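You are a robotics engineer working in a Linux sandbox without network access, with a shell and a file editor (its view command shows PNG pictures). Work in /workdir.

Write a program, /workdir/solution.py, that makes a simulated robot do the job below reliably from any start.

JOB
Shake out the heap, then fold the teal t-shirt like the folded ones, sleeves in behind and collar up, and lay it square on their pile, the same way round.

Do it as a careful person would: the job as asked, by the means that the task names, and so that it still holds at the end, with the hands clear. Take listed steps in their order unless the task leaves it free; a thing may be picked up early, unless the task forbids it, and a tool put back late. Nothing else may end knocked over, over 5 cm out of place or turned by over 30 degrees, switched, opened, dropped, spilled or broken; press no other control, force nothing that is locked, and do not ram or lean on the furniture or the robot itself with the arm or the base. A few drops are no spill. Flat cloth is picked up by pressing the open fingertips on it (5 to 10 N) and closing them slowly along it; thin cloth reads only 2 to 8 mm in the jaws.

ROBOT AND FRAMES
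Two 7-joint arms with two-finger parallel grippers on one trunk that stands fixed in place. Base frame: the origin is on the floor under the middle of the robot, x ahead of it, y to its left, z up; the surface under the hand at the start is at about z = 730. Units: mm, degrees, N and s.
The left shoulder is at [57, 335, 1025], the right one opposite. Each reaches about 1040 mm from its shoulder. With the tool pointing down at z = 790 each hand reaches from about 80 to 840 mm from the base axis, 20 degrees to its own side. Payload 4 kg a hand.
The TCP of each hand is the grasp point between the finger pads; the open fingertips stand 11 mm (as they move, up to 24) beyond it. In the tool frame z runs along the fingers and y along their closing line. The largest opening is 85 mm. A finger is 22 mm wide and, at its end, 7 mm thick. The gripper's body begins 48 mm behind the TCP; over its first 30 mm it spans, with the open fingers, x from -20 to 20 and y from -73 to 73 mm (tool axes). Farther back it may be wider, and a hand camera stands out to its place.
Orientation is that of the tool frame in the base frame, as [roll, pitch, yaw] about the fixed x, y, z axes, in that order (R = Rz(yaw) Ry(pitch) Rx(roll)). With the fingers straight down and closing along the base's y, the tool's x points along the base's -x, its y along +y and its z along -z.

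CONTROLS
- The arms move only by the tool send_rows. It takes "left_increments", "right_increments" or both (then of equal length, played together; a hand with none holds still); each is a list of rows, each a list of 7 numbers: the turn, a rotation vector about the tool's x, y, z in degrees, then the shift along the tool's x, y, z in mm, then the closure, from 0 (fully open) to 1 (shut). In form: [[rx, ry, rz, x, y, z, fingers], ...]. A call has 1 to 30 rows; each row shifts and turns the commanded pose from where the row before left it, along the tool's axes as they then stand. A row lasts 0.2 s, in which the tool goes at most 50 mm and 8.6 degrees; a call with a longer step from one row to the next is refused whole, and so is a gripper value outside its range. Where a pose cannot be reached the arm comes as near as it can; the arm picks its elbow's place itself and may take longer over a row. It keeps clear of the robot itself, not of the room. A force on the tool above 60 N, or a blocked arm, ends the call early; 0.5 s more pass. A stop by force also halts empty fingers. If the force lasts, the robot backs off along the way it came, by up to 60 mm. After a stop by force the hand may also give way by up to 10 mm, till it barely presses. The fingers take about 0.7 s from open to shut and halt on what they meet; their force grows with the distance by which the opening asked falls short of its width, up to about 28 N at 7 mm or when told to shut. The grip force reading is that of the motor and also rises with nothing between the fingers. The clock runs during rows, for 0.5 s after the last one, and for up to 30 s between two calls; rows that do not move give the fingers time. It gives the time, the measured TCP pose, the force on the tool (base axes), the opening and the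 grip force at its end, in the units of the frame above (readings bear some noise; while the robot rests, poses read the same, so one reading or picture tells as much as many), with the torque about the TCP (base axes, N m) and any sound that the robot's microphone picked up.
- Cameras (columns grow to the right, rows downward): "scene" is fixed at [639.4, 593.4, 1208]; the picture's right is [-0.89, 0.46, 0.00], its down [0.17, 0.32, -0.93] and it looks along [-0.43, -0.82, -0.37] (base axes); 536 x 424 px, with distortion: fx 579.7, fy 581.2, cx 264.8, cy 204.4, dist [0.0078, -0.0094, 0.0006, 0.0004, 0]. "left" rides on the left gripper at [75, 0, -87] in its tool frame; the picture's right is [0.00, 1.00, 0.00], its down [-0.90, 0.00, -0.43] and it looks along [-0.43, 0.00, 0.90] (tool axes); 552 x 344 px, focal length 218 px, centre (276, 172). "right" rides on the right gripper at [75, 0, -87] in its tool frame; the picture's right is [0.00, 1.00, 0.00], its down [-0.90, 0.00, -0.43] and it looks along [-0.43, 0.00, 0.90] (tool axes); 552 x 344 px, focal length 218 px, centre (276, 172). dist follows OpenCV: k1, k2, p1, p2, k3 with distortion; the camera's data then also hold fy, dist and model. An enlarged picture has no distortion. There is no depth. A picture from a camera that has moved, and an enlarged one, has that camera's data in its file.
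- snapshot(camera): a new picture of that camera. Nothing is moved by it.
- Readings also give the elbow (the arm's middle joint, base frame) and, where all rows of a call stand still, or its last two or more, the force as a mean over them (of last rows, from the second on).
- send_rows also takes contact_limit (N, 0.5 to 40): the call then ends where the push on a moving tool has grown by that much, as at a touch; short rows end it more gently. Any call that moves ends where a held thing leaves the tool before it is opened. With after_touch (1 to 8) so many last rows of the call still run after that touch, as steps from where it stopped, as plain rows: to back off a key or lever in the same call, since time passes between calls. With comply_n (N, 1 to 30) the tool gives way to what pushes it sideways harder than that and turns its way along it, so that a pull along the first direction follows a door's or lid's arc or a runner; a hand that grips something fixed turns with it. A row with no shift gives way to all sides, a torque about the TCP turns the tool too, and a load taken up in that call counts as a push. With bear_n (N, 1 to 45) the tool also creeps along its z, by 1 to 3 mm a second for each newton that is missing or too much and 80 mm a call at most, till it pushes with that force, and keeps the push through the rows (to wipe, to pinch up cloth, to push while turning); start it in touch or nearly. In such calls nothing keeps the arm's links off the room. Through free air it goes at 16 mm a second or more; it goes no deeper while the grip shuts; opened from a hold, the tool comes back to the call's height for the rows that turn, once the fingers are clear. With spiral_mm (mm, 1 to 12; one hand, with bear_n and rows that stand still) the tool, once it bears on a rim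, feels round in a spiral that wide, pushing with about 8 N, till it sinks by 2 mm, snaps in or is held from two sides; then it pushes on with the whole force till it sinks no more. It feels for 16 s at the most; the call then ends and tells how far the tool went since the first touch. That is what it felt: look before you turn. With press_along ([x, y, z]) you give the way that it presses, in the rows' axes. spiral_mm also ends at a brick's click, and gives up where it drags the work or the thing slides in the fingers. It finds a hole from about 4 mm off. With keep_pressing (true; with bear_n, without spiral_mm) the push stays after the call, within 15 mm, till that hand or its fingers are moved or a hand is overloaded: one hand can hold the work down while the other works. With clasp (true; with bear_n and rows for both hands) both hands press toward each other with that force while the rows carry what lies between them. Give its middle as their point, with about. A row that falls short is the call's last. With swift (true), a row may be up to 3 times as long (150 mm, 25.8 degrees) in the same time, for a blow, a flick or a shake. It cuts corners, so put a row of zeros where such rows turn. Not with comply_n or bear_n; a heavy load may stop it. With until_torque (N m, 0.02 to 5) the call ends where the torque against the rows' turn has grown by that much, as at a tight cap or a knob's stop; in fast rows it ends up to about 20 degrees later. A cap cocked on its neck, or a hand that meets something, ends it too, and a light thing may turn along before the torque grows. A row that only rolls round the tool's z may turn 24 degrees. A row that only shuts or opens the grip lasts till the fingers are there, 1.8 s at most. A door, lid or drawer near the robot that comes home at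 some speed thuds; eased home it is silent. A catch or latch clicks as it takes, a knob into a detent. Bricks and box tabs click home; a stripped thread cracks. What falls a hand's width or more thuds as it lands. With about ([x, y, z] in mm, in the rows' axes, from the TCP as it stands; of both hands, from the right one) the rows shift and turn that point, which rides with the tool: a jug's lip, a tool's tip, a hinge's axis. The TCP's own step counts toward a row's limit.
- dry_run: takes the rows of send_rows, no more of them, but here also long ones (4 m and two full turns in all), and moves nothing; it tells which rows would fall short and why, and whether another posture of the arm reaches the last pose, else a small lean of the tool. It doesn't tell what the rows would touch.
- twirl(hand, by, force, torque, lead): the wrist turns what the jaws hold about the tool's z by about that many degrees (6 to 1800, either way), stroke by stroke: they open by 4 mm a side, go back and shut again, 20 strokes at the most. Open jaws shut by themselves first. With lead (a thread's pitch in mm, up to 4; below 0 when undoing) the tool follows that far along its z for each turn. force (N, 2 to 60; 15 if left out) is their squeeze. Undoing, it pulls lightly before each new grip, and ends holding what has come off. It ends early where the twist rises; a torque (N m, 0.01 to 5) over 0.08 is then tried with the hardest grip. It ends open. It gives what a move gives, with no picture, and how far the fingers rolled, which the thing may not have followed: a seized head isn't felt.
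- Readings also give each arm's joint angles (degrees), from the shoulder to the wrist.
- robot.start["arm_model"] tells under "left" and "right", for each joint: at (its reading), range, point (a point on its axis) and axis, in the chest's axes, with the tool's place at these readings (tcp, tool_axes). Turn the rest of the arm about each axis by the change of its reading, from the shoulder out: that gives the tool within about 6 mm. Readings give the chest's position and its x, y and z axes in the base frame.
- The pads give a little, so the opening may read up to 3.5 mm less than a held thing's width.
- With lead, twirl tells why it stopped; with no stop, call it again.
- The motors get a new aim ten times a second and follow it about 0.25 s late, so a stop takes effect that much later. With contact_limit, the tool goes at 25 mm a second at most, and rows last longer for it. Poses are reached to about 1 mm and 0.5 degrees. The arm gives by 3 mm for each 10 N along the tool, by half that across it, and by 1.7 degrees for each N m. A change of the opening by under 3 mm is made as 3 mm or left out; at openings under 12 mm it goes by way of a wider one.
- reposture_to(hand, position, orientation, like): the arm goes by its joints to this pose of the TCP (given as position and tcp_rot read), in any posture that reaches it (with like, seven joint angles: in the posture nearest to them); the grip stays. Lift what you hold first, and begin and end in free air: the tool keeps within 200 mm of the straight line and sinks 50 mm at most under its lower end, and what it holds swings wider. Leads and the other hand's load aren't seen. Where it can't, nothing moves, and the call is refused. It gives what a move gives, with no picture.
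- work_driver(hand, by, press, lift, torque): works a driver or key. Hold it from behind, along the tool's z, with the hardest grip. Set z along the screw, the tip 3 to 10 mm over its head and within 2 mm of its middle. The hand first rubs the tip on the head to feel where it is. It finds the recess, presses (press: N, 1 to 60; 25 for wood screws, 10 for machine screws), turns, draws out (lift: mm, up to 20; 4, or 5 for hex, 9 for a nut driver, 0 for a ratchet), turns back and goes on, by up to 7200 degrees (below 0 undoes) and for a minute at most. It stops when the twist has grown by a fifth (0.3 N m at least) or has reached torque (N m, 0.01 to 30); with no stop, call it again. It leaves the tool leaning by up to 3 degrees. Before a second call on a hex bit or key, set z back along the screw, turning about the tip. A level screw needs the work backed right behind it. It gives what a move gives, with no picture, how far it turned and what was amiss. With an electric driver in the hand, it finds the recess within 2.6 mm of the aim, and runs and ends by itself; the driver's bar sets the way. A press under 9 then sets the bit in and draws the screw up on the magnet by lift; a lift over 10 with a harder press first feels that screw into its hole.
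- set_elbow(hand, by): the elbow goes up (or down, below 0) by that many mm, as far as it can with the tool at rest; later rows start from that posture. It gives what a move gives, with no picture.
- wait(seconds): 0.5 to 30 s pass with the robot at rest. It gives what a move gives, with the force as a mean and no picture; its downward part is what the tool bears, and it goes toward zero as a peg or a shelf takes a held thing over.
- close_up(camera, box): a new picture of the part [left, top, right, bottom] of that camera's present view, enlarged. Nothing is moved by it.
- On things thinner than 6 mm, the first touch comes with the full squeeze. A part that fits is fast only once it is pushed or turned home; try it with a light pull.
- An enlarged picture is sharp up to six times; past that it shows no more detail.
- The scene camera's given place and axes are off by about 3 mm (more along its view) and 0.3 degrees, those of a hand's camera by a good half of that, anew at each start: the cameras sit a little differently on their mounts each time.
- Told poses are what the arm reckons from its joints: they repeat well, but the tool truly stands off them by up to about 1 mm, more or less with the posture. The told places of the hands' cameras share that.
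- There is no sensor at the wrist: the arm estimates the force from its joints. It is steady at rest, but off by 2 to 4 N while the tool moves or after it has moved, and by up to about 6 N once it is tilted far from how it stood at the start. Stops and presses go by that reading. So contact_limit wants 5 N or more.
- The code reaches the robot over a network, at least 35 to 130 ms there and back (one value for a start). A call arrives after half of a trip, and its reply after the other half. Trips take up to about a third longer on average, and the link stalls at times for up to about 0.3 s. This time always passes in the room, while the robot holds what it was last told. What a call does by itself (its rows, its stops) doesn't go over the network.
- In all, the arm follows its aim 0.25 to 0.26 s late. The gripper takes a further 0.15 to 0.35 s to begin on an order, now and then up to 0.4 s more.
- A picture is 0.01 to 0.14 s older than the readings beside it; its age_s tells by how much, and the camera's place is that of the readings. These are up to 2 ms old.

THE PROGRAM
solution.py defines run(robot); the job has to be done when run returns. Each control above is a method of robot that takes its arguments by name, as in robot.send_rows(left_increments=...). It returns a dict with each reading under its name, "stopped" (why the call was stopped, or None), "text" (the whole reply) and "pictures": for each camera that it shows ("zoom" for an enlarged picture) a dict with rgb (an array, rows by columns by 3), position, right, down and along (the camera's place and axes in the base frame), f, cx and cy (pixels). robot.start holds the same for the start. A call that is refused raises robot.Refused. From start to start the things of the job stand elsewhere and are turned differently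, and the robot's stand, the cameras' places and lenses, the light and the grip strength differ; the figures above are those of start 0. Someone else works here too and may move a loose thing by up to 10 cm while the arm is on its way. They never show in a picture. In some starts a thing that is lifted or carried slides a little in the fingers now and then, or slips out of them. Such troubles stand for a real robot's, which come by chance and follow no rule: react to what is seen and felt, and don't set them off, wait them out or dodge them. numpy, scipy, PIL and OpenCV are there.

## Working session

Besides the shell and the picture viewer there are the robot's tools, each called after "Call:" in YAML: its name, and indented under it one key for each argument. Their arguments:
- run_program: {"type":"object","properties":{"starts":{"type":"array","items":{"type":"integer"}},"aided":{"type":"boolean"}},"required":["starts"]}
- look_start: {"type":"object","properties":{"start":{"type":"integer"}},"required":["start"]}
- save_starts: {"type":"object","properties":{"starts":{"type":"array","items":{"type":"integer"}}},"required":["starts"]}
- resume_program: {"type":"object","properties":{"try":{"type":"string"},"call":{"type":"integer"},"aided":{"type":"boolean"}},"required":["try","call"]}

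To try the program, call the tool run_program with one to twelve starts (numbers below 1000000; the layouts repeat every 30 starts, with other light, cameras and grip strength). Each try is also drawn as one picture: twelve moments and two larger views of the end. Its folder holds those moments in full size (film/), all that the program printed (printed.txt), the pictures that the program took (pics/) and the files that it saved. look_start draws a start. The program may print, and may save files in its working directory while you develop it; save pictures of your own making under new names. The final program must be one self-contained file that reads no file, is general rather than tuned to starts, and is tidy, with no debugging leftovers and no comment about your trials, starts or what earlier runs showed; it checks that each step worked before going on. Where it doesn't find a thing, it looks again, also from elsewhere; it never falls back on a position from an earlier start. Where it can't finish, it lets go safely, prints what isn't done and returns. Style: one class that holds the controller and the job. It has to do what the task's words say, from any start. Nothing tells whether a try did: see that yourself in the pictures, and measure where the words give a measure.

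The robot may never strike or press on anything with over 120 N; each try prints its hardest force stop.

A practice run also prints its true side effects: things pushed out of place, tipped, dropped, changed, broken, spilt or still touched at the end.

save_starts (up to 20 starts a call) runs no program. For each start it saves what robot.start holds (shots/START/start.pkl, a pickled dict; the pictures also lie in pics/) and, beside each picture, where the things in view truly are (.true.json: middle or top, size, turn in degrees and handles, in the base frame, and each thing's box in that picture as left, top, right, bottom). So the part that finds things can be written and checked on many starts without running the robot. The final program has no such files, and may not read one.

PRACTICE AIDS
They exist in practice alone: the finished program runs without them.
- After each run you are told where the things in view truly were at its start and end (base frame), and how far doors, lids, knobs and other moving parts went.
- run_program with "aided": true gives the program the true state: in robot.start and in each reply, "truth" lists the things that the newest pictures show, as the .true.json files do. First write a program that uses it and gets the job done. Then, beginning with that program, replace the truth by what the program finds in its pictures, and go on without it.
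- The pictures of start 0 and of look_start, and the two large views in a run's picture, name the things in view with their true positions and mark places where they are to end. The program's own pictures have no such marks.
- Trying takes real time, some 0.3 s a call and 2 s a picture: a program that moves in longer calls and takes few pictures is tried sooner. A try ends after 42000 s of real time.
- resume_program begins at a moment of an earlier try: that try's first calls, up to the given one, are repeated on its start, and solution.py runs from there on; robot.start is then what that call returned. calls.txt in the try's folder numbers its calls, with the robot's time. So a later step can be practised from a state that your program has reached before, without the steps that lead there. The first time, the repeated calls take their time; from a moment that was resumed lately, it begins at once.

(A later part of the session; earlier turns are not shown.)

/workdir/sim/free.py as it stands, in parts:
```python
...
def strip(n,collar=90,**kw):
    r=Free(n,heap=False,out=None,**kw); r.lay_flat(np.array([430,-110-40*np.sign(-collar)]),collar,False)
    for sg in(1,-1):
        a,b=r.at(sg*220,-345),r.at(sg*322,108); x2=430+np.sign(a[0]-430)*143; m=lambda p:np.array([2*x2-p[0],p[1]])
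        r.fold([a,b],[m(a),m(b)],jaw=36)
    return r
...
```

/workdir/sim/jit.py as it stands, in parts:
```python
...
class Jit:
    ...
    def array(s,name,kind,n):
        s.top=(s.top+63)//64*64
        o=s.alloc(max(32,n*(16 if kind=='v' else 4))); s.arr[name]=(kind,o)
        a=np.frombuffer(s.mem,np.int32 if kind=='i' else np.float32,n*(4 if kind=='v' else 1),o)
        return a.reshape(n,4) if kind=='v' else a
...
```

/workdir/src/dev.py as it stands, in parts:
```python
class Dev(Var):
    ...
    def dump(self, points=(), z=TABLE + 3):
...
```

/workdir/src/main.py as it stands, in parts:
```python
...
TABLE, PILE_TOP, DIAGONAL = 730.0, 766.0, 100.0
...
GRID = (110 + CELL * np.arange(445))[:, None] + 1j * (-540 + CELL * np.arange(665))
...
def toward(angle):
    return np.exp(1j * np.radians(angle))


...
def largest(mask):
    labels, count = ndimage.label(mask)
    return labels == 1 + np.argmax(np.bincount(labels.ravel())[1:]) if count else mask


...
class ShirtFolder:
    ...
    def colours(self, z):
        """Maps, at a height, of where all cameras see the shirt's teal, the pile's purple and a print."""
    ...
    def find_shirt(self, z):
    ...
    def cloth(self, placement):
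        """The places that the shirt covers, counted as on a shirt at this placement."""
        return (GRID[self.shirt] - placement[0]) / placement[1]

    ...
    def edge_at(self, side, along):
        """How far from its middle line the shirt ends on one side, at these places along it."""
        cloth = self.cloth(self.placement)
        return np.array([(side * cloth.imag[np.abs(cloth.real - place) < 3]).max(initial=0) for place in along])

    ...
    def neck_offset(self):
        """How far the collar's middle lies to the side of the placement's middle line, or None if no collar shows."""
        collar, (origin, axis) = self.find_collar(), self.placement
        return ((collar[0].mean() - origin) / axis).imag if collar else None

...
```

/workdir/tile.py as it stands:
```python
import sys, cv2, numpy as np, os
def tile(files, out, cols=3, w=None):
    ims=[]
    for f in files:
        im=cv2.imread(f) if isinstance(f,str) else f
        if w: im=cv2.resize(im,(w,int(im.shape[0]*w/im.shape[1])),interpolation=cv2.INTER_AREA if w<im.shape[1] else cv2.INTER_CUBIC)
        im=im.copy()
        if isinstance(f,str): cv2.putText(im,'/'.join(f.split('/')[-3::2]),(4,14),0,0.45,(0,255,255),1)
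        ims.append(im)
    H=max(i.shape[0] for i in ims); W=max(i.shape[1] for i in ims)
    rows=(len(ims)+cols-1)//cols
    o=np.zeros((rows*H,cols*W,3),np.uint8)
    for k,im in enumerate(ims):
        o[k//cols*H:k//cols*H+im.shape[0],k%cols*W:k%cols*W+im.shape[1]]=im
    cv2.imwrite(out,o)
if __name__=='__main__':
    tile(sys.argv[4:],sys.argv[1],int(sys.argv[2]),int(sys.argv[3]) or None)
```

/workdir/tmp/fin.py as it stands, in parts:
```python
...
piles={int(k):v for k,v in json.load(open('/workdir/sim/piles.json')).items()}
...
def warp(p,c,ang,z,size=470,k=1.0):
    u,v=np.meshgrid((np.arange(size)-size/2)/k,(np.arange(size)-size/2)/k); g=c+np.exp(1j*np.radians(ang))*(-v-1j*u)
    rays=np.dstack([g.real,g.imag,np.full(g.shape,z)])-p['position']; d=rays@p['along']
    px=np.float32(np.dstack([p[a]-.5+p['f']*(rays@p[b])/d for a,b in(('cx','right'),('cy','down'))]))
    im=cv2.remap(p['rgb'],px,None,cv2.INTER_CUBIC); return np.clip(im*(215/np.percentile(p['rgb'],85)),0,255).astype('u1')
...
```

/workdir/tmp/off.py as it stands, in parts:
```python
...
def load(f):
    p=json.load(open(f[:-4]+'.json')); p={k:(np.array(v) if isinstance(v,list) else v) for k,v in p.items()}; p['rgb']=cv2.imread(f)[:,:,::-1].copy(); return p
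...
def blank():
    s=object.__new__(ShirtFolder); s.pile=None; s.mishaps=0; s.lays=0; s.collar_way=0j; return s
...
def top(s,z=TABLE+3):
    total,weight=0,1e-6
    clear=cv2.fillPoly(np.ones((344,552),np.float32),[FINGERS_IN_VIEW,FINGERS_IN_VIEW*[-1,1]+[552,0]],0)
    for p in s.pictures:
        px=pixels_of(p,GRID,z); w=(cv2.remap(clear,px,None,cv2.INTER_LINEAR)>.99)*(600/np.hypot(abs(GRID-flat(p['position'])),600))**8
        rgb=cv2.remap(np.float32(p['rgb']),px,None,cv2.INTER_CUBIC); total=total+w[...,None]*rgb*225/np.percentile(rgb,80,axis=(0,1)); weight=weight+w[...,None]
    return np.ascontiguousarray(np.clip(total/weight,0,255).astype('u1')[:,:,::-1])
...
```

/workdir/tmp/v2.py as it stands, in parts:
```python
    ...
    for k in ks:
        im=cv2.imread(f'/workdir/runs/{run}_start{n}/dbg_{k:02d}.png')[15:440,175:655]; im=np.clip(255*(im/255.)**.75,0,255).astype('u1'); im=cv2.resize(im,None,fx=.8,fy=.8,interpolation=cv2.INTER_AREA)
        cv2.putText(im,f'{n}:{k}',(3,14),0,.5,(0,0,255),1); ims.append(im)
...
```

Call:
run_program:
  starts: [120,121,122,123,124,125,126,127,128,129,130,131]
  aided: false

```text
start 120: the program ran to its end; ended at 282 s after 92 calls; force stops 0; side effects: none; picture: runs/016_start120/film.png
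truly, at the start (base frame, mm): teal t-shirt middle [446.0, 7.0, 774.0], its own corners (two of the hem, then the upper outer ends) [[540.0, 15.0, 733.0], [436.0, -11.0, 732.0], [527.0, 133.0, 742.0], [515.0, -52.0, 731.0]], the middle of its top edge [337.0, 39.0, 734.0], 12% lying open; folded purple t-shirt middle [466.0, 400.0, 759.0], turned -86.0 degrees; folded grey t-shirt middle [482.0, 408.0, 739.0], turned -89.0 degrees
truly, at the end (base frame, mm): teal t-shirt middle [449.0, 397.0, 781.0], its own corners (two of the hem, then the upper outer ends) [[558.0, 430.0, 777.0], [594.0, 370.0, 783.0], [528.0, 445.0, 780.0], [515.0, 343.0, 783.0]], the middle of its top edge [626.0, 405.0, 771.0], 28% lying open

start 121: the program ran to its end; ended at 1062 s after 345 calls; force stops 0; side effects: none; picture: runs/016_start121/film.png
truly, at the start (base frame, mm): teal t-shirt middle [430.0, 28.0, 784.0], its own corners (two of the hem, then the upper outer ends) [[348.0, 67.0, 732.0], [373.0, 50.0, 732.0], [342.0, -20.0, 756.0], [353.0, -13.0, 731.0]], the middle of its top edge [460.0, 19.0, 817.0], 10% lying open; folded purple t-shirt middle [446.0, 415.0, 759.0], turned -86.0 degrees; folded grey t-shirt middle [461.0, 424.0, 739.0], turned -88.0 degrees
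truly, at the end (base frame, mm): teal t-shirt middle [426.0, 418.0, 780.0], its own corners (two of the hem, then the upper outer ends) [[573.0, 474.0, 774.0], [582.0, 386.0, 776.0], [505.0, 450.0, 774.0], [476.0, 348.0, 783.0]], the middle of its top edge [605.0, 456.0, 771.0], 28% lying open

start 122: the program ran to its end; ended at 384 s after 128 calls; force stops 0; side effects: none; picture: runs/016_start122/film.png
truly, at the start (base frame, mm): teal t-shirt middle [430.0, 53.0, 774.0], its own corners (two of the hem, then the upper outer ends) [[336.0, 45.0, 733.0], [440.0, 71.0, 732.0], [349.0, -72.0, 742.0], [361.0, 112.0, 731.0]], the middle of its top edge [539.0, 21.0, 734.0], 12% lying open; folded purple t-shirt middle [512.0, 457.0, 759.0], turned -95.0 degrees; folded grey t-shirt middle [528.0, 454.0, 739.0], turned -97.0 degrees
truly, at the end (base frame, mm): teal t-shirt middle [502.0, 462.0, 781.0], its own corners (two of the hem, then the upper outer ends) [[623.0, 490.0, 787.0], [650.0, 406.0, 779.0], [557.0, 480.0, 789.0], [557.0, 405.0, 782.0]], the middle of its top edge [679.0, 456.0, 771.0], 28% lying open

start 123: the program ran to its end; ended at 409 s after 132 calls; force stops 0; side effects: none; picture: runs/016_start123/film.png
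truly, at the start (base frame, mm): teal t-shirt middle [446.0, 32.0, 784.0], its own corners (two of the hem, then the upper outer ends) [[528.0, -7.0, 732.0], [503.0, 10.0, 732.0], [534.0, 80.0, 756.0], [523.0, 73.0, 731.0]], the middle of its top edge [416.0, 41.0, 817.0], 10% lying open; folded purple t-shirt middle [389.0, 443.0, 759.0], turned -89.0 degrees
truly, at the end (base frame, mm): teal t-shirt middle [379.0, 441.0, 782.0], its own corners (two of the hem, then the upper outer ends) [[512.0, 476.0, 775.0], [528.0, 387.0, 775.0], [428.0, 428.0, 789.0], [454.0, 375.0, 786.0]], the middle of its top edge [547.0, 440.0, 771.0], 27% lying open

start 124: the program ran to its end; ended at 291 s after 98 calls; force stops 0; side effects: none; picture: runs/016_start124/film.png
truly, at the start (base frame, mm): teal t-shirt middle [446.0, 8.0, 774.0], its own corners (two of the hem, then the upper outer ends) [[540.0, 15.0, 733.0], [436.0, -11.0, 732.0], [527.0, 133.0, 742.0], [515.0, -52.0, 731.0]], the middle of its top edge [337.0, 39.0, 734.0], 12% lying open; folded purple t-shirt middle [419.0, 481.0, 759.0], turned -91.0 degrees
truly, at the end (base frame, mm): teal t-shirt middle [403.0, 486.0, 781.0], its own corners (two of the hem, then the upper outer ends) [[539.0, 546.0, 781.0], [532.0, 435.0, 784.0], [486.0, 554.0, 786.0], [455.0, 428.0, 784.0]], the middle of its top edge [578.0, 472.0, 771.0], 28% lying open

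start 125: the program ran to its end; ended at 932 s after 322 calls; force stops 0; side effects: none; picture: runs/016_start125/film.png
truly, at the start (base frame, mm): teal t-shirt middle [430.0, 53.0, 774.0], its own corners (two of the hem, then the upper outer ends) [[336.0, 45.0, 733.0], [440.0, 71.0, 732.0], [349.0, -72.0, 742.0], [361.0, 112.0, 731.0]], the middle of its top edge [539.0, 21.0, 734.0], 12% lying open; folded purple t-shirt middle [476.0, 394.0, 759.0], turned -108.0 degrees; folded grey t-shirt middle [490.0, 403.0, 739.0], turned -111.0 degrees
truly, at the end (base frame, mm): teal t-shirt middle [468.0, 399.0, 781.0], its own corners (two of the hem, then the upper outer ends) [[603.0, 418.0, 781.0], [605.0, 298.0, 772.0], [570.0, 434.0, 787.0], [505.0, 315.0, 784.0]], the middle of its top edge [638.0, 350.0, 771.0], 28% lying open

start 126: the program ran to its end; ended at 339 s after 110 calls; force stops 0; side effects: none; picture: runs/016_start126/film.png
truly, at the start (base frame, mm): teal t-shirt middle [430.0, 29.0, 784.0], its own corners (two of the hem, then the upper outer ends) [[348.0, 68.0, 732.0], [373.0, 50.0, 732.0], [342.0, -20.0, 756.0], [353.0, -13.0, 731.0]], the middle of its top edge [460.0, 19.0, 817.0], 10% lying open; folded purple t-shirt middle [457.0, 441.0, 759.0], turned -76.0 degrees
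truly, at the end (base frame, mm): teal t-shirt middle [446.0, 434.0, 781.0], its own corners (two of the hem, then the upper outer ends) [[552.0, 523.0, 777.0], [603.0, 429.0, 774.0], [544.0, 500.0, 783.0], [504.0, 395.0, 785.0]], the middle of its top edge [614.0, 473.0, 771.0], 28% lying open

start 127: the program ran to its end; ended at 380 s after 118 calls; force stops 0; side effects: none; picture: runs/016_start127/film.png
truly, at the start (base frame, mm): teal t-shirt middle [430.0, 28.0, 784.0], its own corners (two of the hem, then the upper outer ends) [[348.0, 67.0, 732.0], [373.0, 50.0, 732.0], [342.0, -20.0, 756.0], [353.0, -13.0, 731.0]], the middle of its top edge [460.0, 19.0, 817.0], 10% lying open; folded purple t-shirt middle [463.0, 459.0, 759.0], turned -103.0 degrees; folded grey t-shirt middle [478.0, 464.0, 739.0], turned -106.0 degrees
truly, at the end (base frame, mm): teal t-shirt middle [445.0, 470.0, 780.0], its own corners (two of the hem, then the upper outer ends) [[582.0, 488.0, 775.0], [572.0, 395.0, 775.0], [530.0, 480.0, 775.0], [490.0, 390.0, 787.0]], the middle of its top edge [620.0, 420.0, 771.0], 29% lying open

start 128: the program ran to its end; ended at 581 s after 183 calls; force stops 0; side effects: none; picture: runs/016_start128/film.png
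truly, at the start (base frame, mm): teal t-shirt middle [446.0, 32.0, 784.0], its own corners (two of the hem, then the upper outer ends) [[528.0, -7.0, 732.0], [503.0, 11.0, 732.0], [534.0, 80.0, 756.0], [523.0, 73.0, 731.0]], the middle of its top edge [416.0, 42.0, 817.0], 10% lying open; folded purple t-shirt middle [425.0, 383.0, 759.0], turned -85.0 degrees; folded grey t-shirt middle [440.0, 393.0, 739.0], turned -87.0 degrees
truly, at the end (base frame, mm): teal t-shirt middle [410.0, 382.0, 781.0], its own corners (two of the hem, then the upper outer ends) [[532.0, 439.0, 776.0], [544.0, 353.0, 778.0], [482.0, 449.0, 791.0], [487.0, 330.0, 788.0]], the middle of its top edge [589.0, 390.0, 771.0], 28% lying open

start 129: the program ran to its end; ended at 286 s after 94 calls; force stops 0; side effects: none; picture: runs/016_start129/film.png
truly, at the start (base frame, mm): teal t-shirt middle [446.0, 32.0, 784.0], its own corners (two of the hem, then the upper outer ends) [[528.0, -7.0, 732.0], [503.0, 11.0, 732.0], [534.0, 80.0, 756.0], [523.0, 73.0, 731.0]], the middle of its top edge [416.0, 42.0, 817.0], 10% lying open; folded purple t-shirt middle [467.0, 491.0, 759.0], turned -106.0 degrees; folded grey t-shirt middle [482.0, 498.0, 739.0], turned -109.0 degrees
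truly, at the end (base frame, mm): teal t-shirt middle [459.0, 495.0, 780.0], its own corners (two of the hem, then the upper outer ends) [[586.0, 519.0, 776.0], [585.0, 426.0, 776.0], [543.0, 509.0, 774.0], [507.0, 435.0, 782.0]], the middle of its top edge [641.0, 432.0, 771.0], 30% lying open

start 130: the program ran to its end; ended at 784 s after 258 calls; force stops 0; side effects: none; picture: runs/016_start130/film.png
truly, at the start (base frame, mm): teal t-shirt middle [446.0, 7.0, 774.0], its own corners (two of the hem, then the upper outer ends) [[540.0, 15.0, 733.0], [436.0, -11.0, 732.0], [527.0, 133.0, 742.0], [515.0, -52.0, 731.0]], the middle of its top edge [337.0, 39.0, 734.0], 12% lying open; folded purple t-shirt middle [474.0, 523.0, 759.0], turned -68.0 degrees
truly, at the end (base frame, mm): teal t-shirt middle [459.0, 526.0, 781.0], its own corners (two of the hem, then the upper outer ends) [[534.0, 603.0, 775.0], [611.0, 536.0, 782.0], [525.0, 604.0, 779.0], [543.0, 505.0, 786.0]], the middle of its top edge [632.0, 577.0, 771.0], 28% lying open

start 131: the program ran to its end; ended at 283 s after 92 calls; force stops 0; side effects: none; picture: runs/016_start131/film.png
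truly, at the start (base frame, mm): teal t-shirt middle [446.0, 32.0, 784.0], its own corners (two of the hem, then the upper outer ends) [[528.0, -7.0, 732.0], [503.0, 10.0, 732.0], [534.0, 80.0, 756.0], [523.0, 73.0, 731.0]], the middle of its top edge [416.0, 41.0, 817.0], 10% lying open; folded purple t-shirt middle [459.0, 427.0, 759.0], turned -89.0 degrees; folded grey t-shirt middle [476.0, 432.0, 739.0], turned -91.0 degrees
truly, at the end (base frame, mm): teal t-shirt middle [439.0, 435.0, 780.0], its own corners (two of the hem, then the upper outer ends) [[556.0, 496.0, 779.0], [573.0, 421.0, 779.0], [502.0, 481.0, 780.0], [504.0, 381.0, 786.0]], the middle of its top edge [627.0, 434.0, 771.0], 29% lying open
```

```bash
cd /workdir; for s in 120 121 122 123 124 125 126 127 128 129 130 131; do echo "$s: $(cat runs/016_start$s/printed.txt | head -3)"; done; cat tmp/fin4.py; cat tmp/t3.py; ls runs/016_start120 runs/016_start120/pics runs/016_start120/film | head -60
```

```text
120: 
121: 
122: 
123: 
124: 
125: 
126: 
127: 
128: 
129: 
130: 
131: 
import sys; sys.path.insert(0,'/workdir/tmp'); sys.path.insert(0,'/workdir')
from fin import *
run,ids=sys.argv[1],eval(sys.argv[2]); ims=[]
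for n in ids:
    d=f'runs/{run}_start{n}'; x,y,a=piles[n%30][:3]; c=complex(x,y)
    for f in (sorted(glob.glob(d+f'/pics/*_left.png'))[-1],sorted(glob.glob(d+f'/pics/*_right.png'))[-1]):
        im=warp(load(f),c,a,782,size=430)[:,30:-30]; im=np.clip(255*(im/255.)**.75,0,255).astype('u1')
        cv2.rectangle(im,(185-143,215-186),(185+143,215+186),(0,0,255),1); cv2.putText(im,f'{n} {f[-13:-4]}',(3,14),0,.5,(0,0,255),1); ims.append(im)
tile(ims,'tmp/a.png',6)
from off import *
import sys
for run in sys.argv[1:]:
  for d in sorted(glob.glob(f'/workdir/runs/{run}_start*')):
    log=open(d+'/log.txt').read(); k=log.count('pile: x')
    if not k: continue
    L,T=looks(d); s=see(L[-3]); s.find_pile()
    if not s.pile: s=see(L[0]); s.find_pile()
    s.pictures=[load(sorted(glob.glob(d+'/pics/*_left.png'))[-k if run=='012' else -1])]
    f=s.packet_fault(); cloth=s.cloth(s.pile); edges = np.array([s.edge_at(side, np.arange(CREASE + 30, 220, 10)) for side in (1, -1)]); n=s.neck_offset()
    print(d[14:],'L',edges[0].min().round(),np.median(edges[0]).round(),cloth.imag.max().round(),'R',edges[1].min().round(),np.median(edges[1]).round(),-cloth.imag.min().round(),'x',round(cloth.real.min()-CREASE),round(cloth.real.max()-COLLAR.real),'neck',n and round(n),f)
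runs/016_start120:
calls.txt
film
film.png
pics
printed.txt
solution.py

runs/016_start120/film:
00_0s.png
01_24s.png
02_39s.png
03_60s.png
04_84s.png
05_106s.png
06_112s.png
07_142s.png
08_175s.png
09_215s.png
10_245s.png
11_282s.png

runs/016_start120/pics:
000_left.json
000_left.png
000_right.json
000_right.png
000_scene.json
000_scene.png
005_left.json
005_left.png
006_right.json
006_right.png
013_left.json
013_left.png
023_left.json
023_left.png
039_left.json
039_left.png
040_right.json
040_right.png
050_scene.json
050_scene.png
058_left.json
058_left.png
059_right.json
059_right.png
073_left.json
073_left.png
074_right.json
074_right.png
089_left.json
089_left.png
090_right.json
090_right.png
104_left.json
104_left.png
105_right.json
105_right.png
117_left.json
```

```bash
cd /workdir; cat tmp/fin.py | head -40; python3 - <<'E'
import json
p=json.load(open('/workdir/sim/piles.json'))
print(p if isinstance(p,list) else {k:p[k] for k in list(p)[:12]})
E
cat tmp/off.py
```

```text
import sys,glob,cv2,json,re,numpy as np
sys.path.insert(0,'/workdir')
from tile import tile
piles={int(k):v for k,v in json.load(open('/workdir/sim/piles.json')).items()}
def load(f):
    p=json.load(open(f[:-4]+'.json')); p={k:(np.array(v) if isinstance(v,list) else v) for k,v in p.items()}; p['rgb']=cv2.imread(f); return p
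def warp(p,c,ang,z,size=470,k=1.0):
    u,v=np.meshgrid((np.arange(size)-size/2)/k,(np.arange(size)-size/2)/k); g=c+np.exp(1j*np.radians(ang))*(-v-1j*u)
    rays=np.dstack([g.real,g.imag,np.full(g.shape,z)])-p['position']; d=rays@p['along']
    px=np.float32(np.dstack([p[a]-.5+p['f']*(rays@p[b])/d for a,b in(('cx','right'),('cy','down'))]))
    im=cv2.remap(p['rgb'],px,None,cv2.INTER_CUBIC); return np.clip(im*(215/np.percentile(p['rgb'],85)),0,255).astype('u1')
if __name__=='__main__':
    run,ids=sys.argv[1],eval(sys.argv[2]); ims=[]
    for n in ids:
        d=f'runs/{run}_start{n}'; x,y,a=re.search(r'pile middle \((\d+)\+(\d+)j\) (\S+)',open(d+'/log.txt').read()).groups(); c=complex(int(x),int(y)); a=float(a)
        for cam in('left','right'):
            f=sorted(glob.glob(d+f'/pics/*_{cam}.png'))[-1]; im=warp(load(f),c,a,785)
            cv2.rectangle(im,(235-139,235-178),(235+139,235+178),(0,0,255),1); cv2.putText(im,f'{n} {cam}',(3,14),0,.5,(0,0,255),1); ims.append(im)
    tile(ims,'tmp/a.png',4)
{'0': [466.0, 400.0, 4.0], '1': [446.0, 415.0, 4.0], '2': [512.0, 457.0, -5.0], '3': [389.0, 443.0, 1.0], '4': [419.0, 481.0, -1.0], '5': [476.0, 394.0, -18.0], '6': [457.0, 441.0, 14.0], '7': [463.0, 459.0, -13.0], '8': [425.0, 383.0, 5.0], '10': [474.0, 523.0, 22.0], '11': [459.0, 427.0, 1.0], '12': [477.0, 464.0, -3.0]}
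import sys,glob,cv2,json,re,numpy as np
sys.path.insert(0,'/workdir')
from tile import tile
G={}; exec(compile(open('/workdir/src/main.py').read(),'/workdir/src/main.py','exec'),G); globals().update({k:v for k,v in G.items() if not k.startswith('__')})
def load(f):
    p=json.load(open(f[:-4]+'.json')); p={k:(np.array(v) if isinstance(v,list) else v) for k,v in p.items()}; p['rgb']=cv2.imread(f)[:,:,::-1].copy(); return p
def looks(d):
    """(left,right files, truth dict) of each two-hand look"""
    out=[]
    for f in sorted(glob.glob(d+'/pics/*_left.png'))[1:]:
        k=int(f[-12:-9]); r=f'{d}/pics/{k+1:03d}_right.png'
        try: p=json.load(open(f[:-4]+'.json')); q=json.load(open(r[:-4]+'.json'))
        except: continue
        if p['position'][2]>1300 and q['position'][2]>1300: out.append((f,r))
    T=[eval(l.split('truth ',1)[1]) for l in open(d+'/log.txt') if 'truth {' in l and 'own_corners' in l and 'lies_open' in l]
    return out,T
def blank():
    s=object.__new__(ShirtFolder); s.pile=None; s.mishaps=0; s.lays=0; s.collar_way=0j; return s
def see(fs,z=TABLE+4):
    s=blank(); s.pictures=[load(f) for f in fs]; s.find_shirt(z); return s
def top(s,z=TABLE+3):
    total,weight=0,1e-6
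    clear=cv2.fillPoly(np.ones((344,552),np.float32),[FINGERS_IN_VIEW,FINGERS_IN_VIEW*[-1,1]+[552,0]],0)
    for p in s.pictures:
        px=pixels_of(p,GRID,z); w=(cv2.remap(clear,px,None,cv2.INTER_LINEAR)>.99)*(600/np.hypot(abs(GRID-flat(p['position'])),600))**8
        rgb=cv2.remap(np.float32(p['rgb']),px,None,cv2.INTER_CUBIC); total=total+w[...,None]*rgb*225/np.percentile(rgb,80,axis=(0,1)); weight=weight+w[...,None]
    return np.ascontiguousarray(np.clip(total/weight,0,255).astype('u1')[:,:,::-1])
def mark(im,places,col,r=3):
    for m in np.ravel(places): cv2.circle(im,tuple(int(v) for v in cell(m)[::-1]),r,col,1)
```

View /workdir/runs/016_start120/film.png

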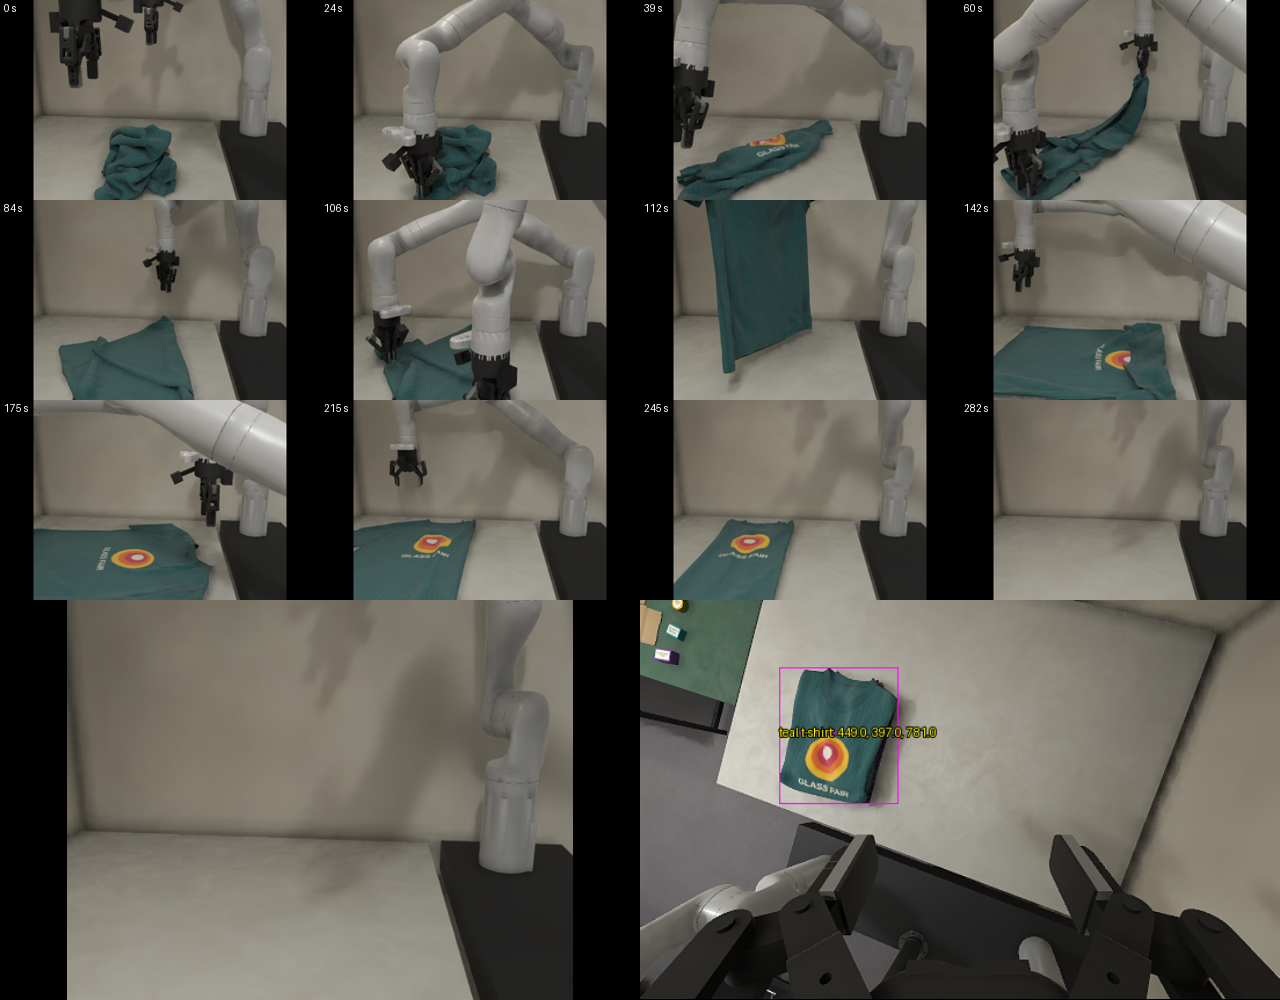

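```bash
cd /workdir; python3 - <<'E'
import json
p=json.load(open('/workdir/sim/piles.json')); p['9']=[467.0,491.0,-16.0]; json.dump(p,open('/workdir/sim/piles.json','w'))
E
cat > tmp/fin5.py <<'E'
import sys; sys.path.insert(0,'/workdir/tmp'); sys.path.insert(0,'/workdir')
from fin import *
run,ids=sys.argv[1],eval(sys.argv[2]); ims=[]; k=float(sys.argv[3]) if len(sys.argv)>3 else 1.0; cols=int(sys.argv[4]) if len(sys.argv)>4 else 4
for n in ids:
    d=f'runs/{run}_start{n}'; x,y,a=piles[n%30][:3]; c=complex(x,y)
    f=sorted(glob.glob(d+f'/pics/*_left.png'))[-1]; S=int(460*k)
    im=warp(load(f),c,a,782,size=S,k=k)[:,int(30*k):-int(30*k)]; im=np.ascontiguousarray(np.clip(255*(im/255.)**.75,0,255).astype('u1'))
    cx,cy=im.shape[1]//2,im.shape[0]//2
    cv2.rectangle(im,(cx-int(143*k),cy-int(186*k)),(cx+int(143*k),cy+int(186*k)),(0,0,255),1); cv2.putText(im,f'{n} {f[-13:-4]}',(3,14),0,.5,(0,0,255),1); ims.append(im)
tile(ims,'tmp/a.png',cols)
E
python3 tmp/fin5.py 016 "range(120,132)" 1.1 4
```

```text
(no output)
```

View /workdir/tmp/a.png

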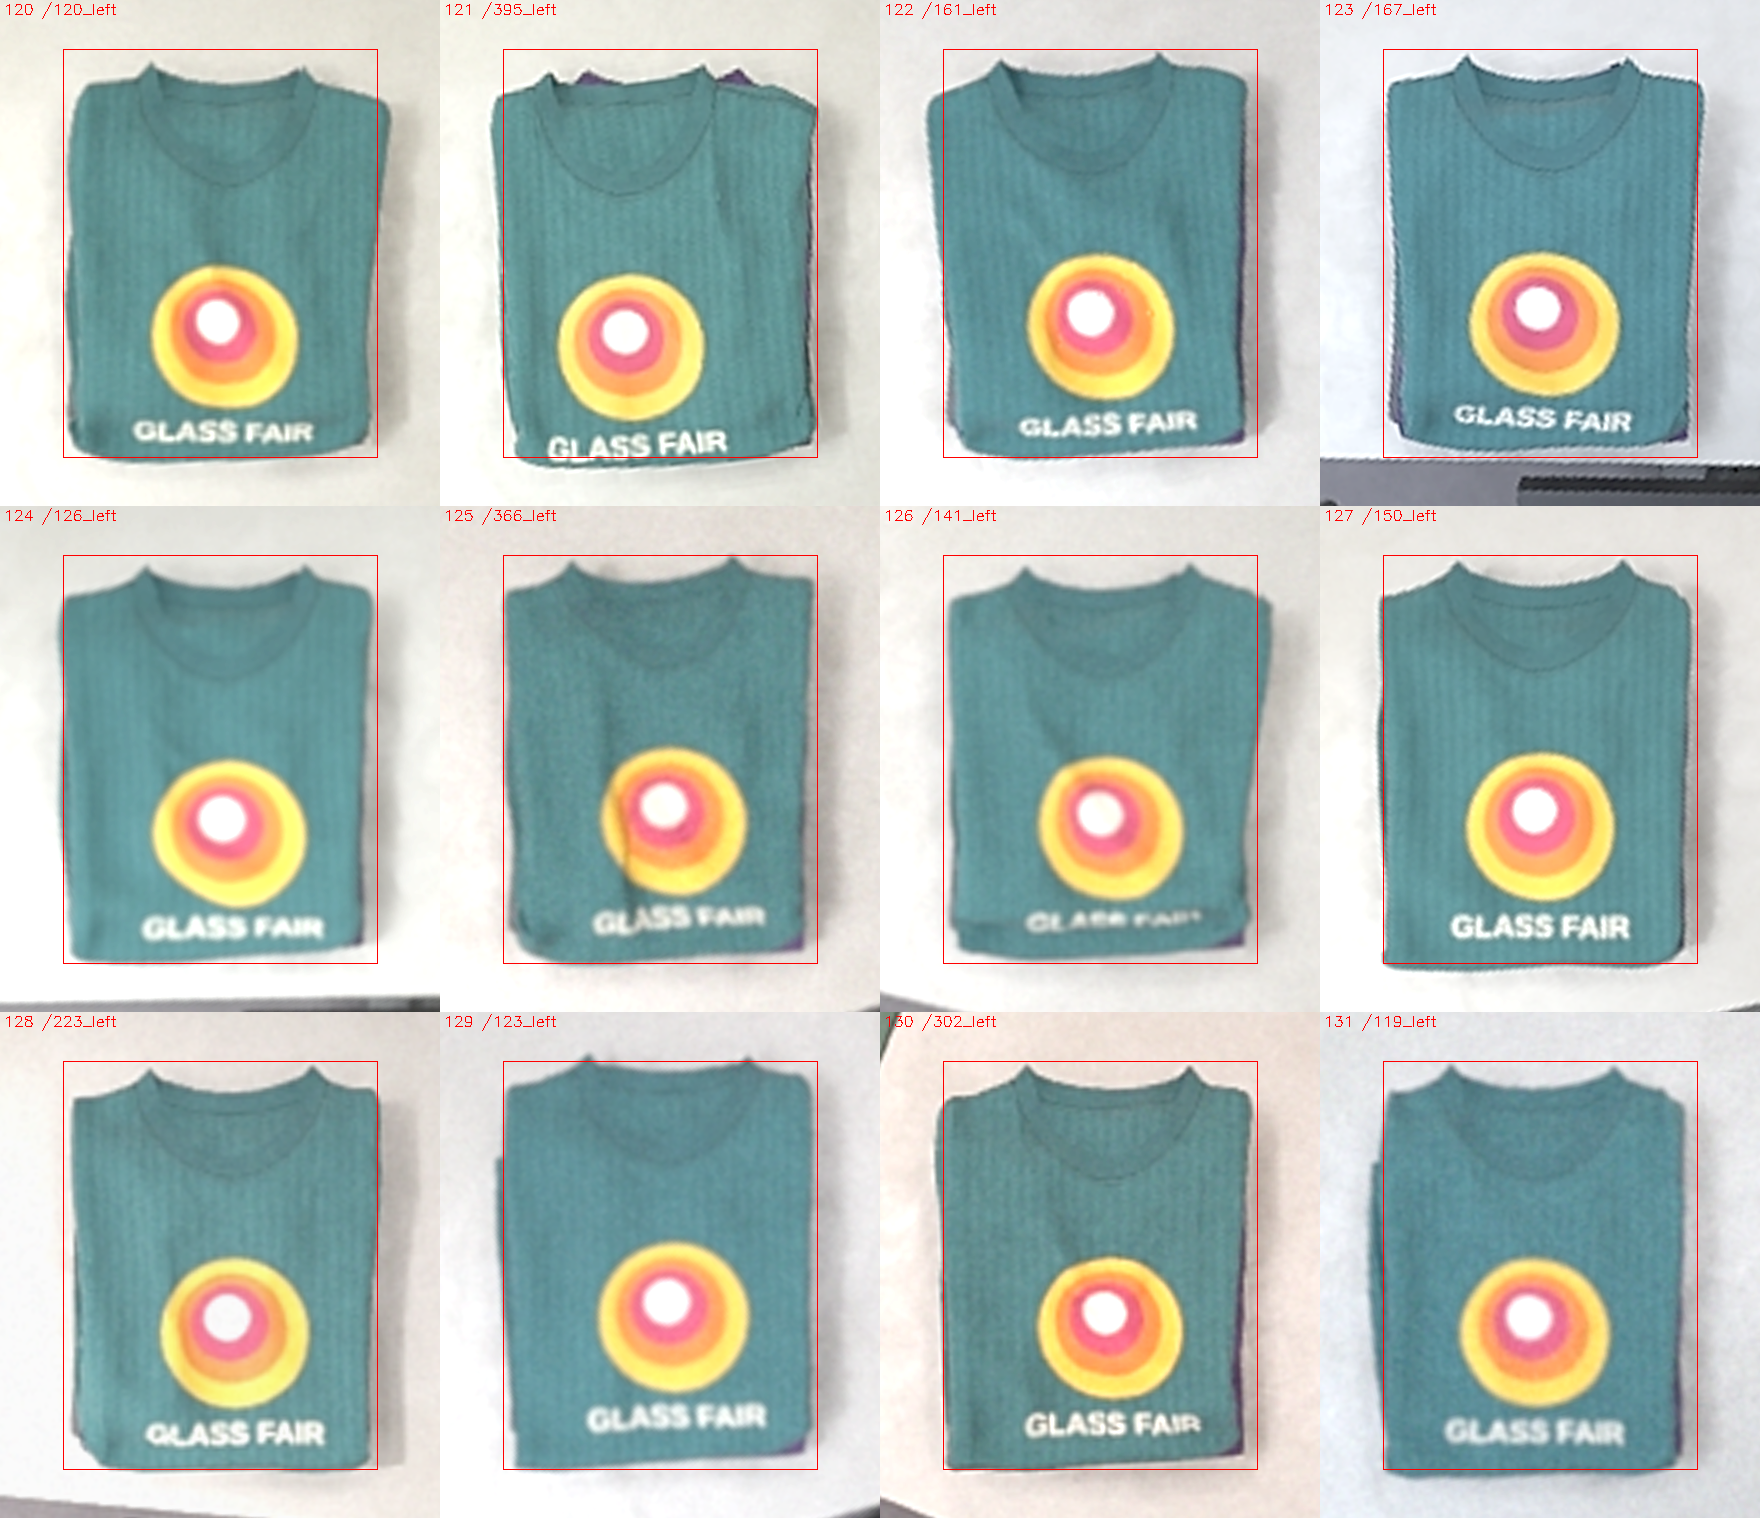

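```bash
cd /workdir/tmp; cat > meas.py <<'E'
from off import *
import sys
piles={int(k):v for k,v in json.load(open('/workdir/sim/piles.json')).items()}
run=sys.argv[1]
for n in eval(sys.argv[2]):
    d=f'/workdir/runs/{run}_start{n}'; x,y,a=piles[n%30][:3]; c=complex(x,y); ax=toward(a)
    # the pile's own top shirt, as seen in the first look
    L=sorted(glob.glob(d+'/pics/*_left.png')); R=sorted(glob.glob(d+'/pics/*_right.png'))
    s=blank(); s.pictures=[load(L[1]),load(R[1])]
    top_=ndimage.binary_opening(ndimage.binary_fill_holes(ndimage.binary_closing(largest(s.colours(PILE_TOP-6)[1]),iterations=5)),iterations=2)
    p=(GRID[top_]-c)/ax; P=np.array([p.imag.max(),-p.imag.min(),p.real.max(),-p.real.min()])
    s.pictures=[load(L[-1])]; s.find_shirt(780); s.placement=(c,ax); q=s.cloth(s.placement); Q=np.array([q.imag.max(),-q.imag.min(),q.real.max(),-q.real.min()])
    al=np.arange(-150,130,5); E=np.array([s.edge_at(sd,al) for sd in (1,-1)])
    out=[]
    for e in E:
        sl,b=stats.siegelslopes(e,al); out.append((e-b-sl*al).max())
    med=np.median(E,1); neck=s.neck_offset(); N=np.array([143,143,186,186])
    print(n,'pile',P.round(),'| edges vs seen pile',(Q-P).round(),'vs nominal',(Q-N).round(),'| size',(Q[0]+Q[1]).round(),(Q[2]+Q[3]).round(),'| min side',(E.min(1)-143).round(),'| out of line',np.round(out),'beyond median',(Q[:2]-med).round(),'| collar off',neck and round(neck-(med[0]-med[1])/2))
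E
python3 meas.py 016 "range(120,132)"; head -5 ../runs/016_start121/calls.txt; for s in 120 121 122 123 124 125 126 127 128 129 130 131; do echo $s $(grep -c . ../runs/016_start$s/calls.txt) $(grep -ci "stop\|left the\|refus" ../runs/016_start$s/calls.txt); done
```

```text
120 pile [139. 138. 170. 178.] | edges vs seen pile [ 3. 15. -0. 13.] vs nominal [ -1.  10. -17.   5.] | size 295.0 360.0 | min side [ -9. -11.] | out of line [4. 7.] beyond median [ 4. 16.] | collar off -6
121 pile [139. 140. 171. 179.] | edges vs seen pile [17.  1. -3. 16.] vs nominal [ 13.  -2. -18.   9.] | size 297.0 363.0 | min side [ -5. -14.] | out of line [ 2. 11.] beyond median [9. 8.] | collar off 26
122 pile [140. 134. 169. 181.] | edges vs seen pile [19. -2.  9.  8.] vs nominal [ 16. -10.  -8.   3.] | size 291.0 366.0 | min side [-11. -21.] | out of line [2. 9.] beyond median [14.  7.] | collar off 10
123 pile [140. 139. 174. 178.] | edges vs seen pile [1. 8. 3. 3.] vs nominal [ -2.   5. -10.  -5.] | size 289.0 357.0 | min side [-18. -11.] | out of line [2. 4.] beyond median [ 8. 11.] | collar off -3
124 pile [141. 135. 170. 178.] | edges vs seen pile [6. 4. 2. 9.] vs nominal [  4.  -4. -14.   1.] | size 286.0 359.0 | min side [ -5. -18.] | out of line [2. 4.] beyond median [ 3. 10.] | collar off -12
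125 pile [140. 137. 170. 178.] | edges vs seen pile [ 3.  1. 11. 10.] vs nominal [-0. -5. -5.  3.] | size 281.0 370.0 | min side [-10. -16.] | out of line [4. 5.] beyond median [3. 8.] | collar off 3
126 pile [141. 136. 171. 179.] | edges vs seen pile [-1. 19.  4.  5.] vs nominal [ -3.  12. -12.  -2.] | size 294.0 358.0 | min side [-10. -14.] | out of line [ 2. 13.] beyond median [ 3. 16.] | collar off -6
127 pile [142. 137. 168. 183.] | edges vs seen pile [ 7. -0.  9. 11.] vs nominal [ 6. -6. -9.  8.] | size 286.0 371.0 | min side [ -2. -16.] | out of line [2. 2.] beyond median [3. 7.] | collar off -8
128 pile [137. 141. 169. 178.] | edges vs seen pile [ 1.  4.  8. 12.] vs nominal [-6.  2. -9.  4.] | size 282.0 367.0 | min side [-14. -10.] | out of line [2. 3.] beyond median [3. 7.] | collar off -6
129 pile [140. 137. 172. 175.] | edges vs seen pile [10.  3. 17. 13.] vs nominal [ 6. -3.  2.  2.] | size 289.0 376.0 | min side [-9. -8.] | out of line [2. 2.] beyond median [5. 3.] | collar off -9
130 pile [141. 136. 170. 177.] | edges vs seen pile [11.  0.  8. 10.] vs nominal [ 9. -7. -8.  2.] | size 288.0 366.0 | min side [ -2. -25.] | out of line [ 2. 10.] beyond median [ 6. 11.] | collar off -18
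131 pile [143. 134. 172. 181.] | edges vs seen pile [14. -3.  7. 14.] vs nominal [ 14. -13.  -8.   9.] | size 287.0 373.0 | min side [ -0. -24.] | out of line [4. 2.] beyond median [4. 3.] | collar off -6
1 8.3 s reposture_to
2 17.1 s reposture_to
3 17.1 s snapshot
4 17.2 s snapshot
5 22.7 s reposture_to
120 92 0
121 345 0
122 128 0
123 132 0
124 98 0
125 322 0
126 110 0
127 118 0
128 183 0
129 94 0
130 258 0
131 92 0
```

```bash
cd /workdir/tmp; cat > seq2.py <<'E'
from off import *
import sys
run=sys.argv[1]; ims=[]; cols=int(sys.argv[3]) if len(sys.argv)>3 else 7
for n in eval(sys.argv[2]):
    d=f'/workdir/runs/{run}_start{n}'
    snaps=[float(l.split()[1]) for l in open(d+'/calls.txt') if 'snapshot' in l]
    fs=sorted(glob.glob(d+'/pics/*.png'))[3:]; assert len(fs)==len(snaps),(len(fs),len(snaps))
    i=0
    while i<len(fs):
        f=fs[i]; t=snaps[i]
        if 'scene' in f: i+=1; continue
        two='left' in f and i+1<len(fs) and 'right' in fs[i+1]
        s=blank(); s.pictures=[load(g) for g in fs[i:i+1+two]]; i+=1+two
        if not two and len(sys.argv)<5 and s.pictures[0]['position'][1]<360 and abs(s.pictures[0]['position'][1]-330)<3: continue
        im=top(s); im=np.clip(255*(im/255.)**.8,0,255).astype('u1')
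        im=cv2.resize(im[::-1,::-1][20:420,60:650],None,fx=.42,fy=.42,interpolation=cv2.INTER_AREA); cv2.putText(im,f'{n} {t:.0f}s {f[-13:-4].strip("/")}',(3,14),0,.45,(0,0,255),1); ims.append(im)
print(len(ims)); tile(ims,'a.png',cols)
E
python3 seq2.py 016 "[121,125]" 7
```

```text
49
```

View /workdir/tmp/a.png

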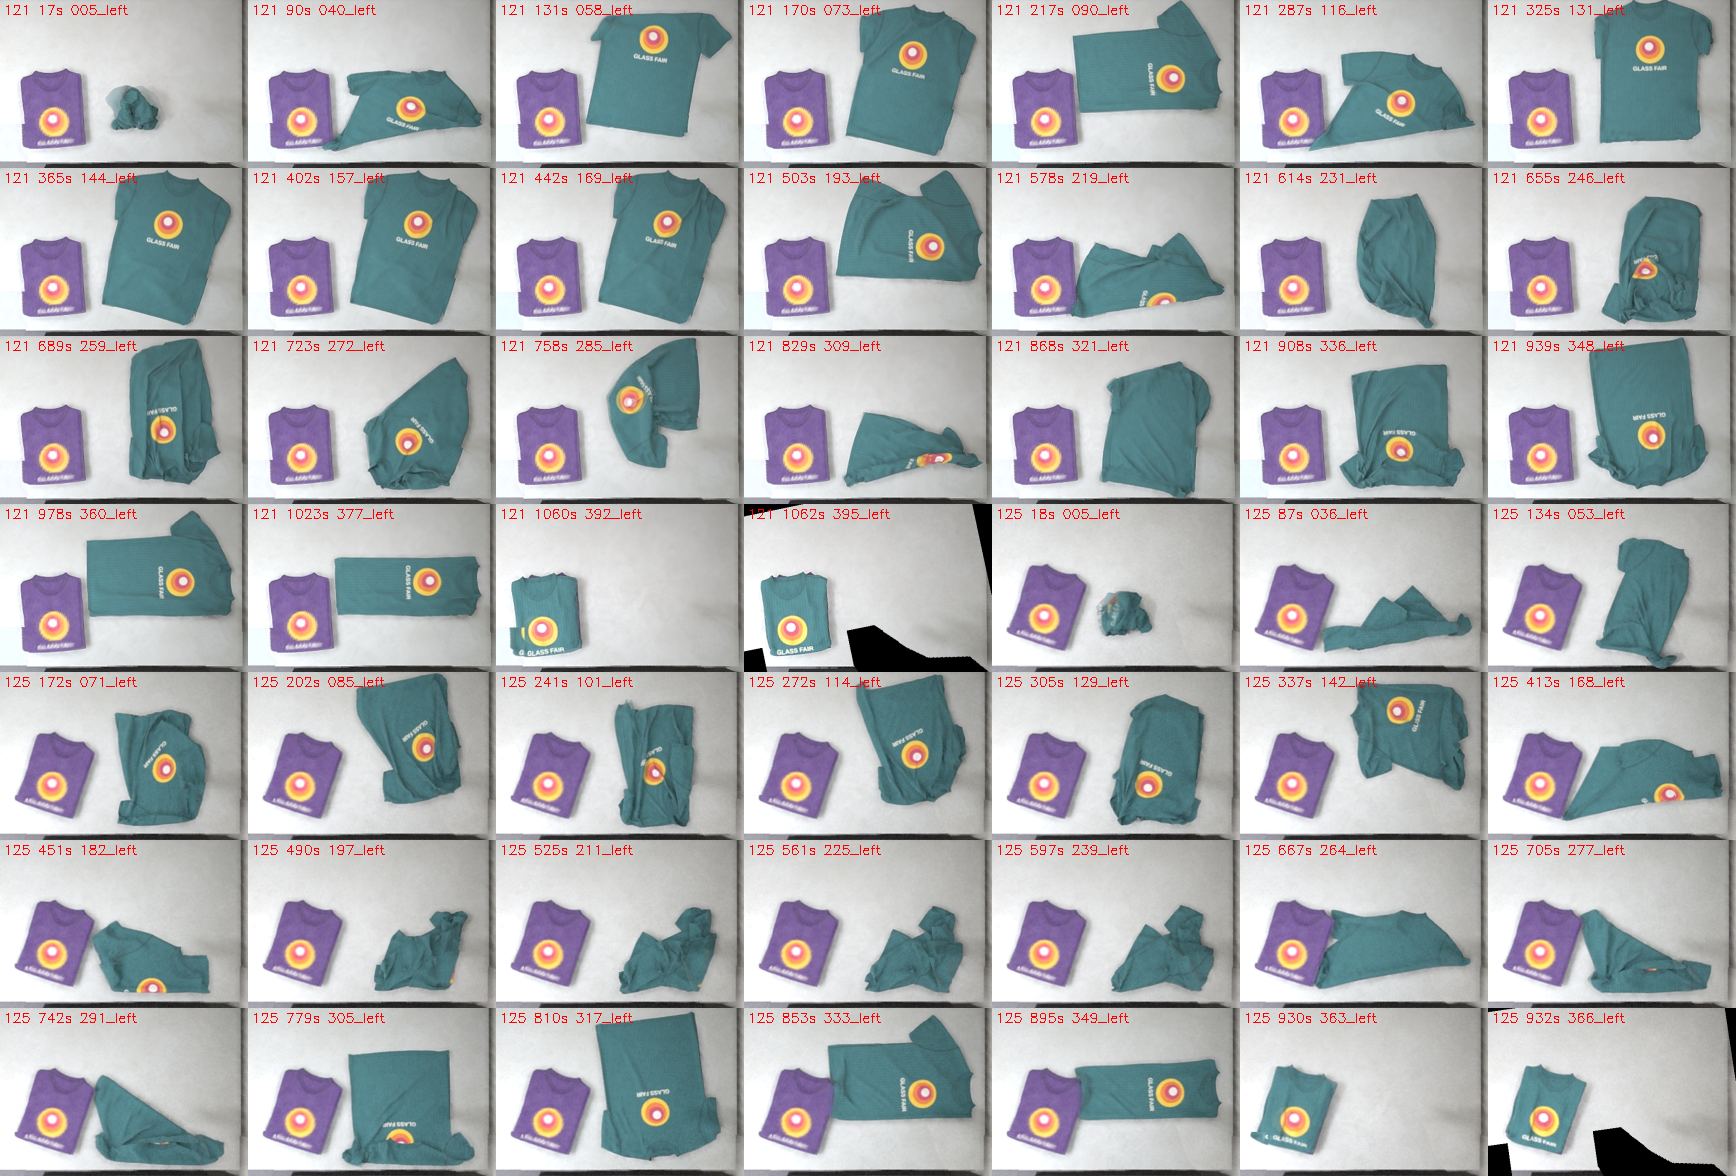

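```bash
cd /workdir/tmp; python3 seq2.py 016 "[128,130,122,123,126,127]" 7; sed -n 66,150p ../runs/016_start121/calls.txt | awk '{printf "%s:%s:%s ",$1,$2,substr($4,1,4)}'; echo; sed -n 140,205p ../runs/016_start125/calls.txt | awk '{printf "%s:%s:%s ",$1,$2,substr($4,1,4)}'
```

```text
74
66:217.2:snap 67:221.2:repo 68:222.6:send 69:225.4:send 70:233.2:send 71:233.3:snap 72:235.5:send 73:241.1:repo 74:242.5:send 75:245.4:send 76:252.9:send 77:253.0:snap 78:257.5:repo 79:259.7:send 80:262.1:send 81:264.5:send 82:266.5:send 83:273.9:send 84:280.3:repo 85:284.9:repo 86:286.5:send 87:286.6:snap 88:286.6:snap 89:292.3:repo 90:296.1:repo 91:297.6:send 92:300.5:send 93:302.1:send 94:304.7:send 95:304.8:snap 96:312.7:send 97:316.7:repo 98:323.0:repo 99:324.5:send 100:324.6:snap 101:324.7:snap 102:329.4:repo 103:332.8:repo 104:334.3:send 105:337.4:send 106:339.0:send 107:350.3:send 108:353.6:send 109:357.3:repo 110:362.8:repo 111:364.5:send 112:364.6:snap 113:364.7:snap 114:375.1:repo 115:378.9:repo 116:380.4:send 117:383.3:send 118:384.3:send 119:386.7:send 120:390.4:repo 121:400.6:repo 122:402.1:send 123:402.2:snap 124:402.4:snap 125:412.8:repo 126:416.5:repo 127:418.6:send 128:422.3:send 129:423.3:send 130:426.2:send 131:430.0:repo 132:440.3:repo 133:441.8:send 134:441.8:snap 135:441.9:snap 136:452.4:repo 137:456.1:repo 138:457.6:send 139:460.8:send 140:462.1:send 141:463.4:send 142:466.6:send 143:468.0:send 144:469.9:send 145:472.4:send 146:473.8:send 147:475.0:send 148:477.4:send 149:480.8:send 150:482.9:send 
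140:428.1:send 141:431.1:send 142:431.1:snap 143:439.6:send 144:440.4:send 145:444.0:repo 146:449.7:repo 147:451.2:send 148:451.3:snap 149:451.4:snap 150:454.7:repo 151:462.2:repo 152:463.6:send 153:466.0:send 154:467.6:send 155:470.6:send 156:470.7:snap 157:479.0:send 158:479.9:send 159:483.5:repo 160:488.7:repo 161:490.2:send 162:490.3:snap 163:490.3:snap 164:495.0:repo 165:498.5:repo 166:499.9:send 167:503.1:send 168:506.1:send 169:506.2:snap 170:514.5:send 171:515.5:send 172:519.0:repo 173:523.8:repo 174:525.2:send 175:525.3:snap 176:525.4:snap 177:530.1:repo 178:533.5:repo 179:534.9:send 180:538.0:send 181:541.8:send 182:541.9:snap 183:550.5:send 184:551.5:send 185:555.0:repo 186:559.7:repo 187:561.1:send 188:561.2:snap 189:561.3:snap 190:566.1:repo 191:569.5:repo 192:571.1:send 193:574.0:send 194:577.6:send 195:577.7:snap 196:586.0:send 197:587.0:send 198:590.5:repo 199:595.2:repo 200:596.7:send 201:596.8:snap 202:596.9:snap 203:602.1:repo 204:603.5:send 205:606.4:send 
```

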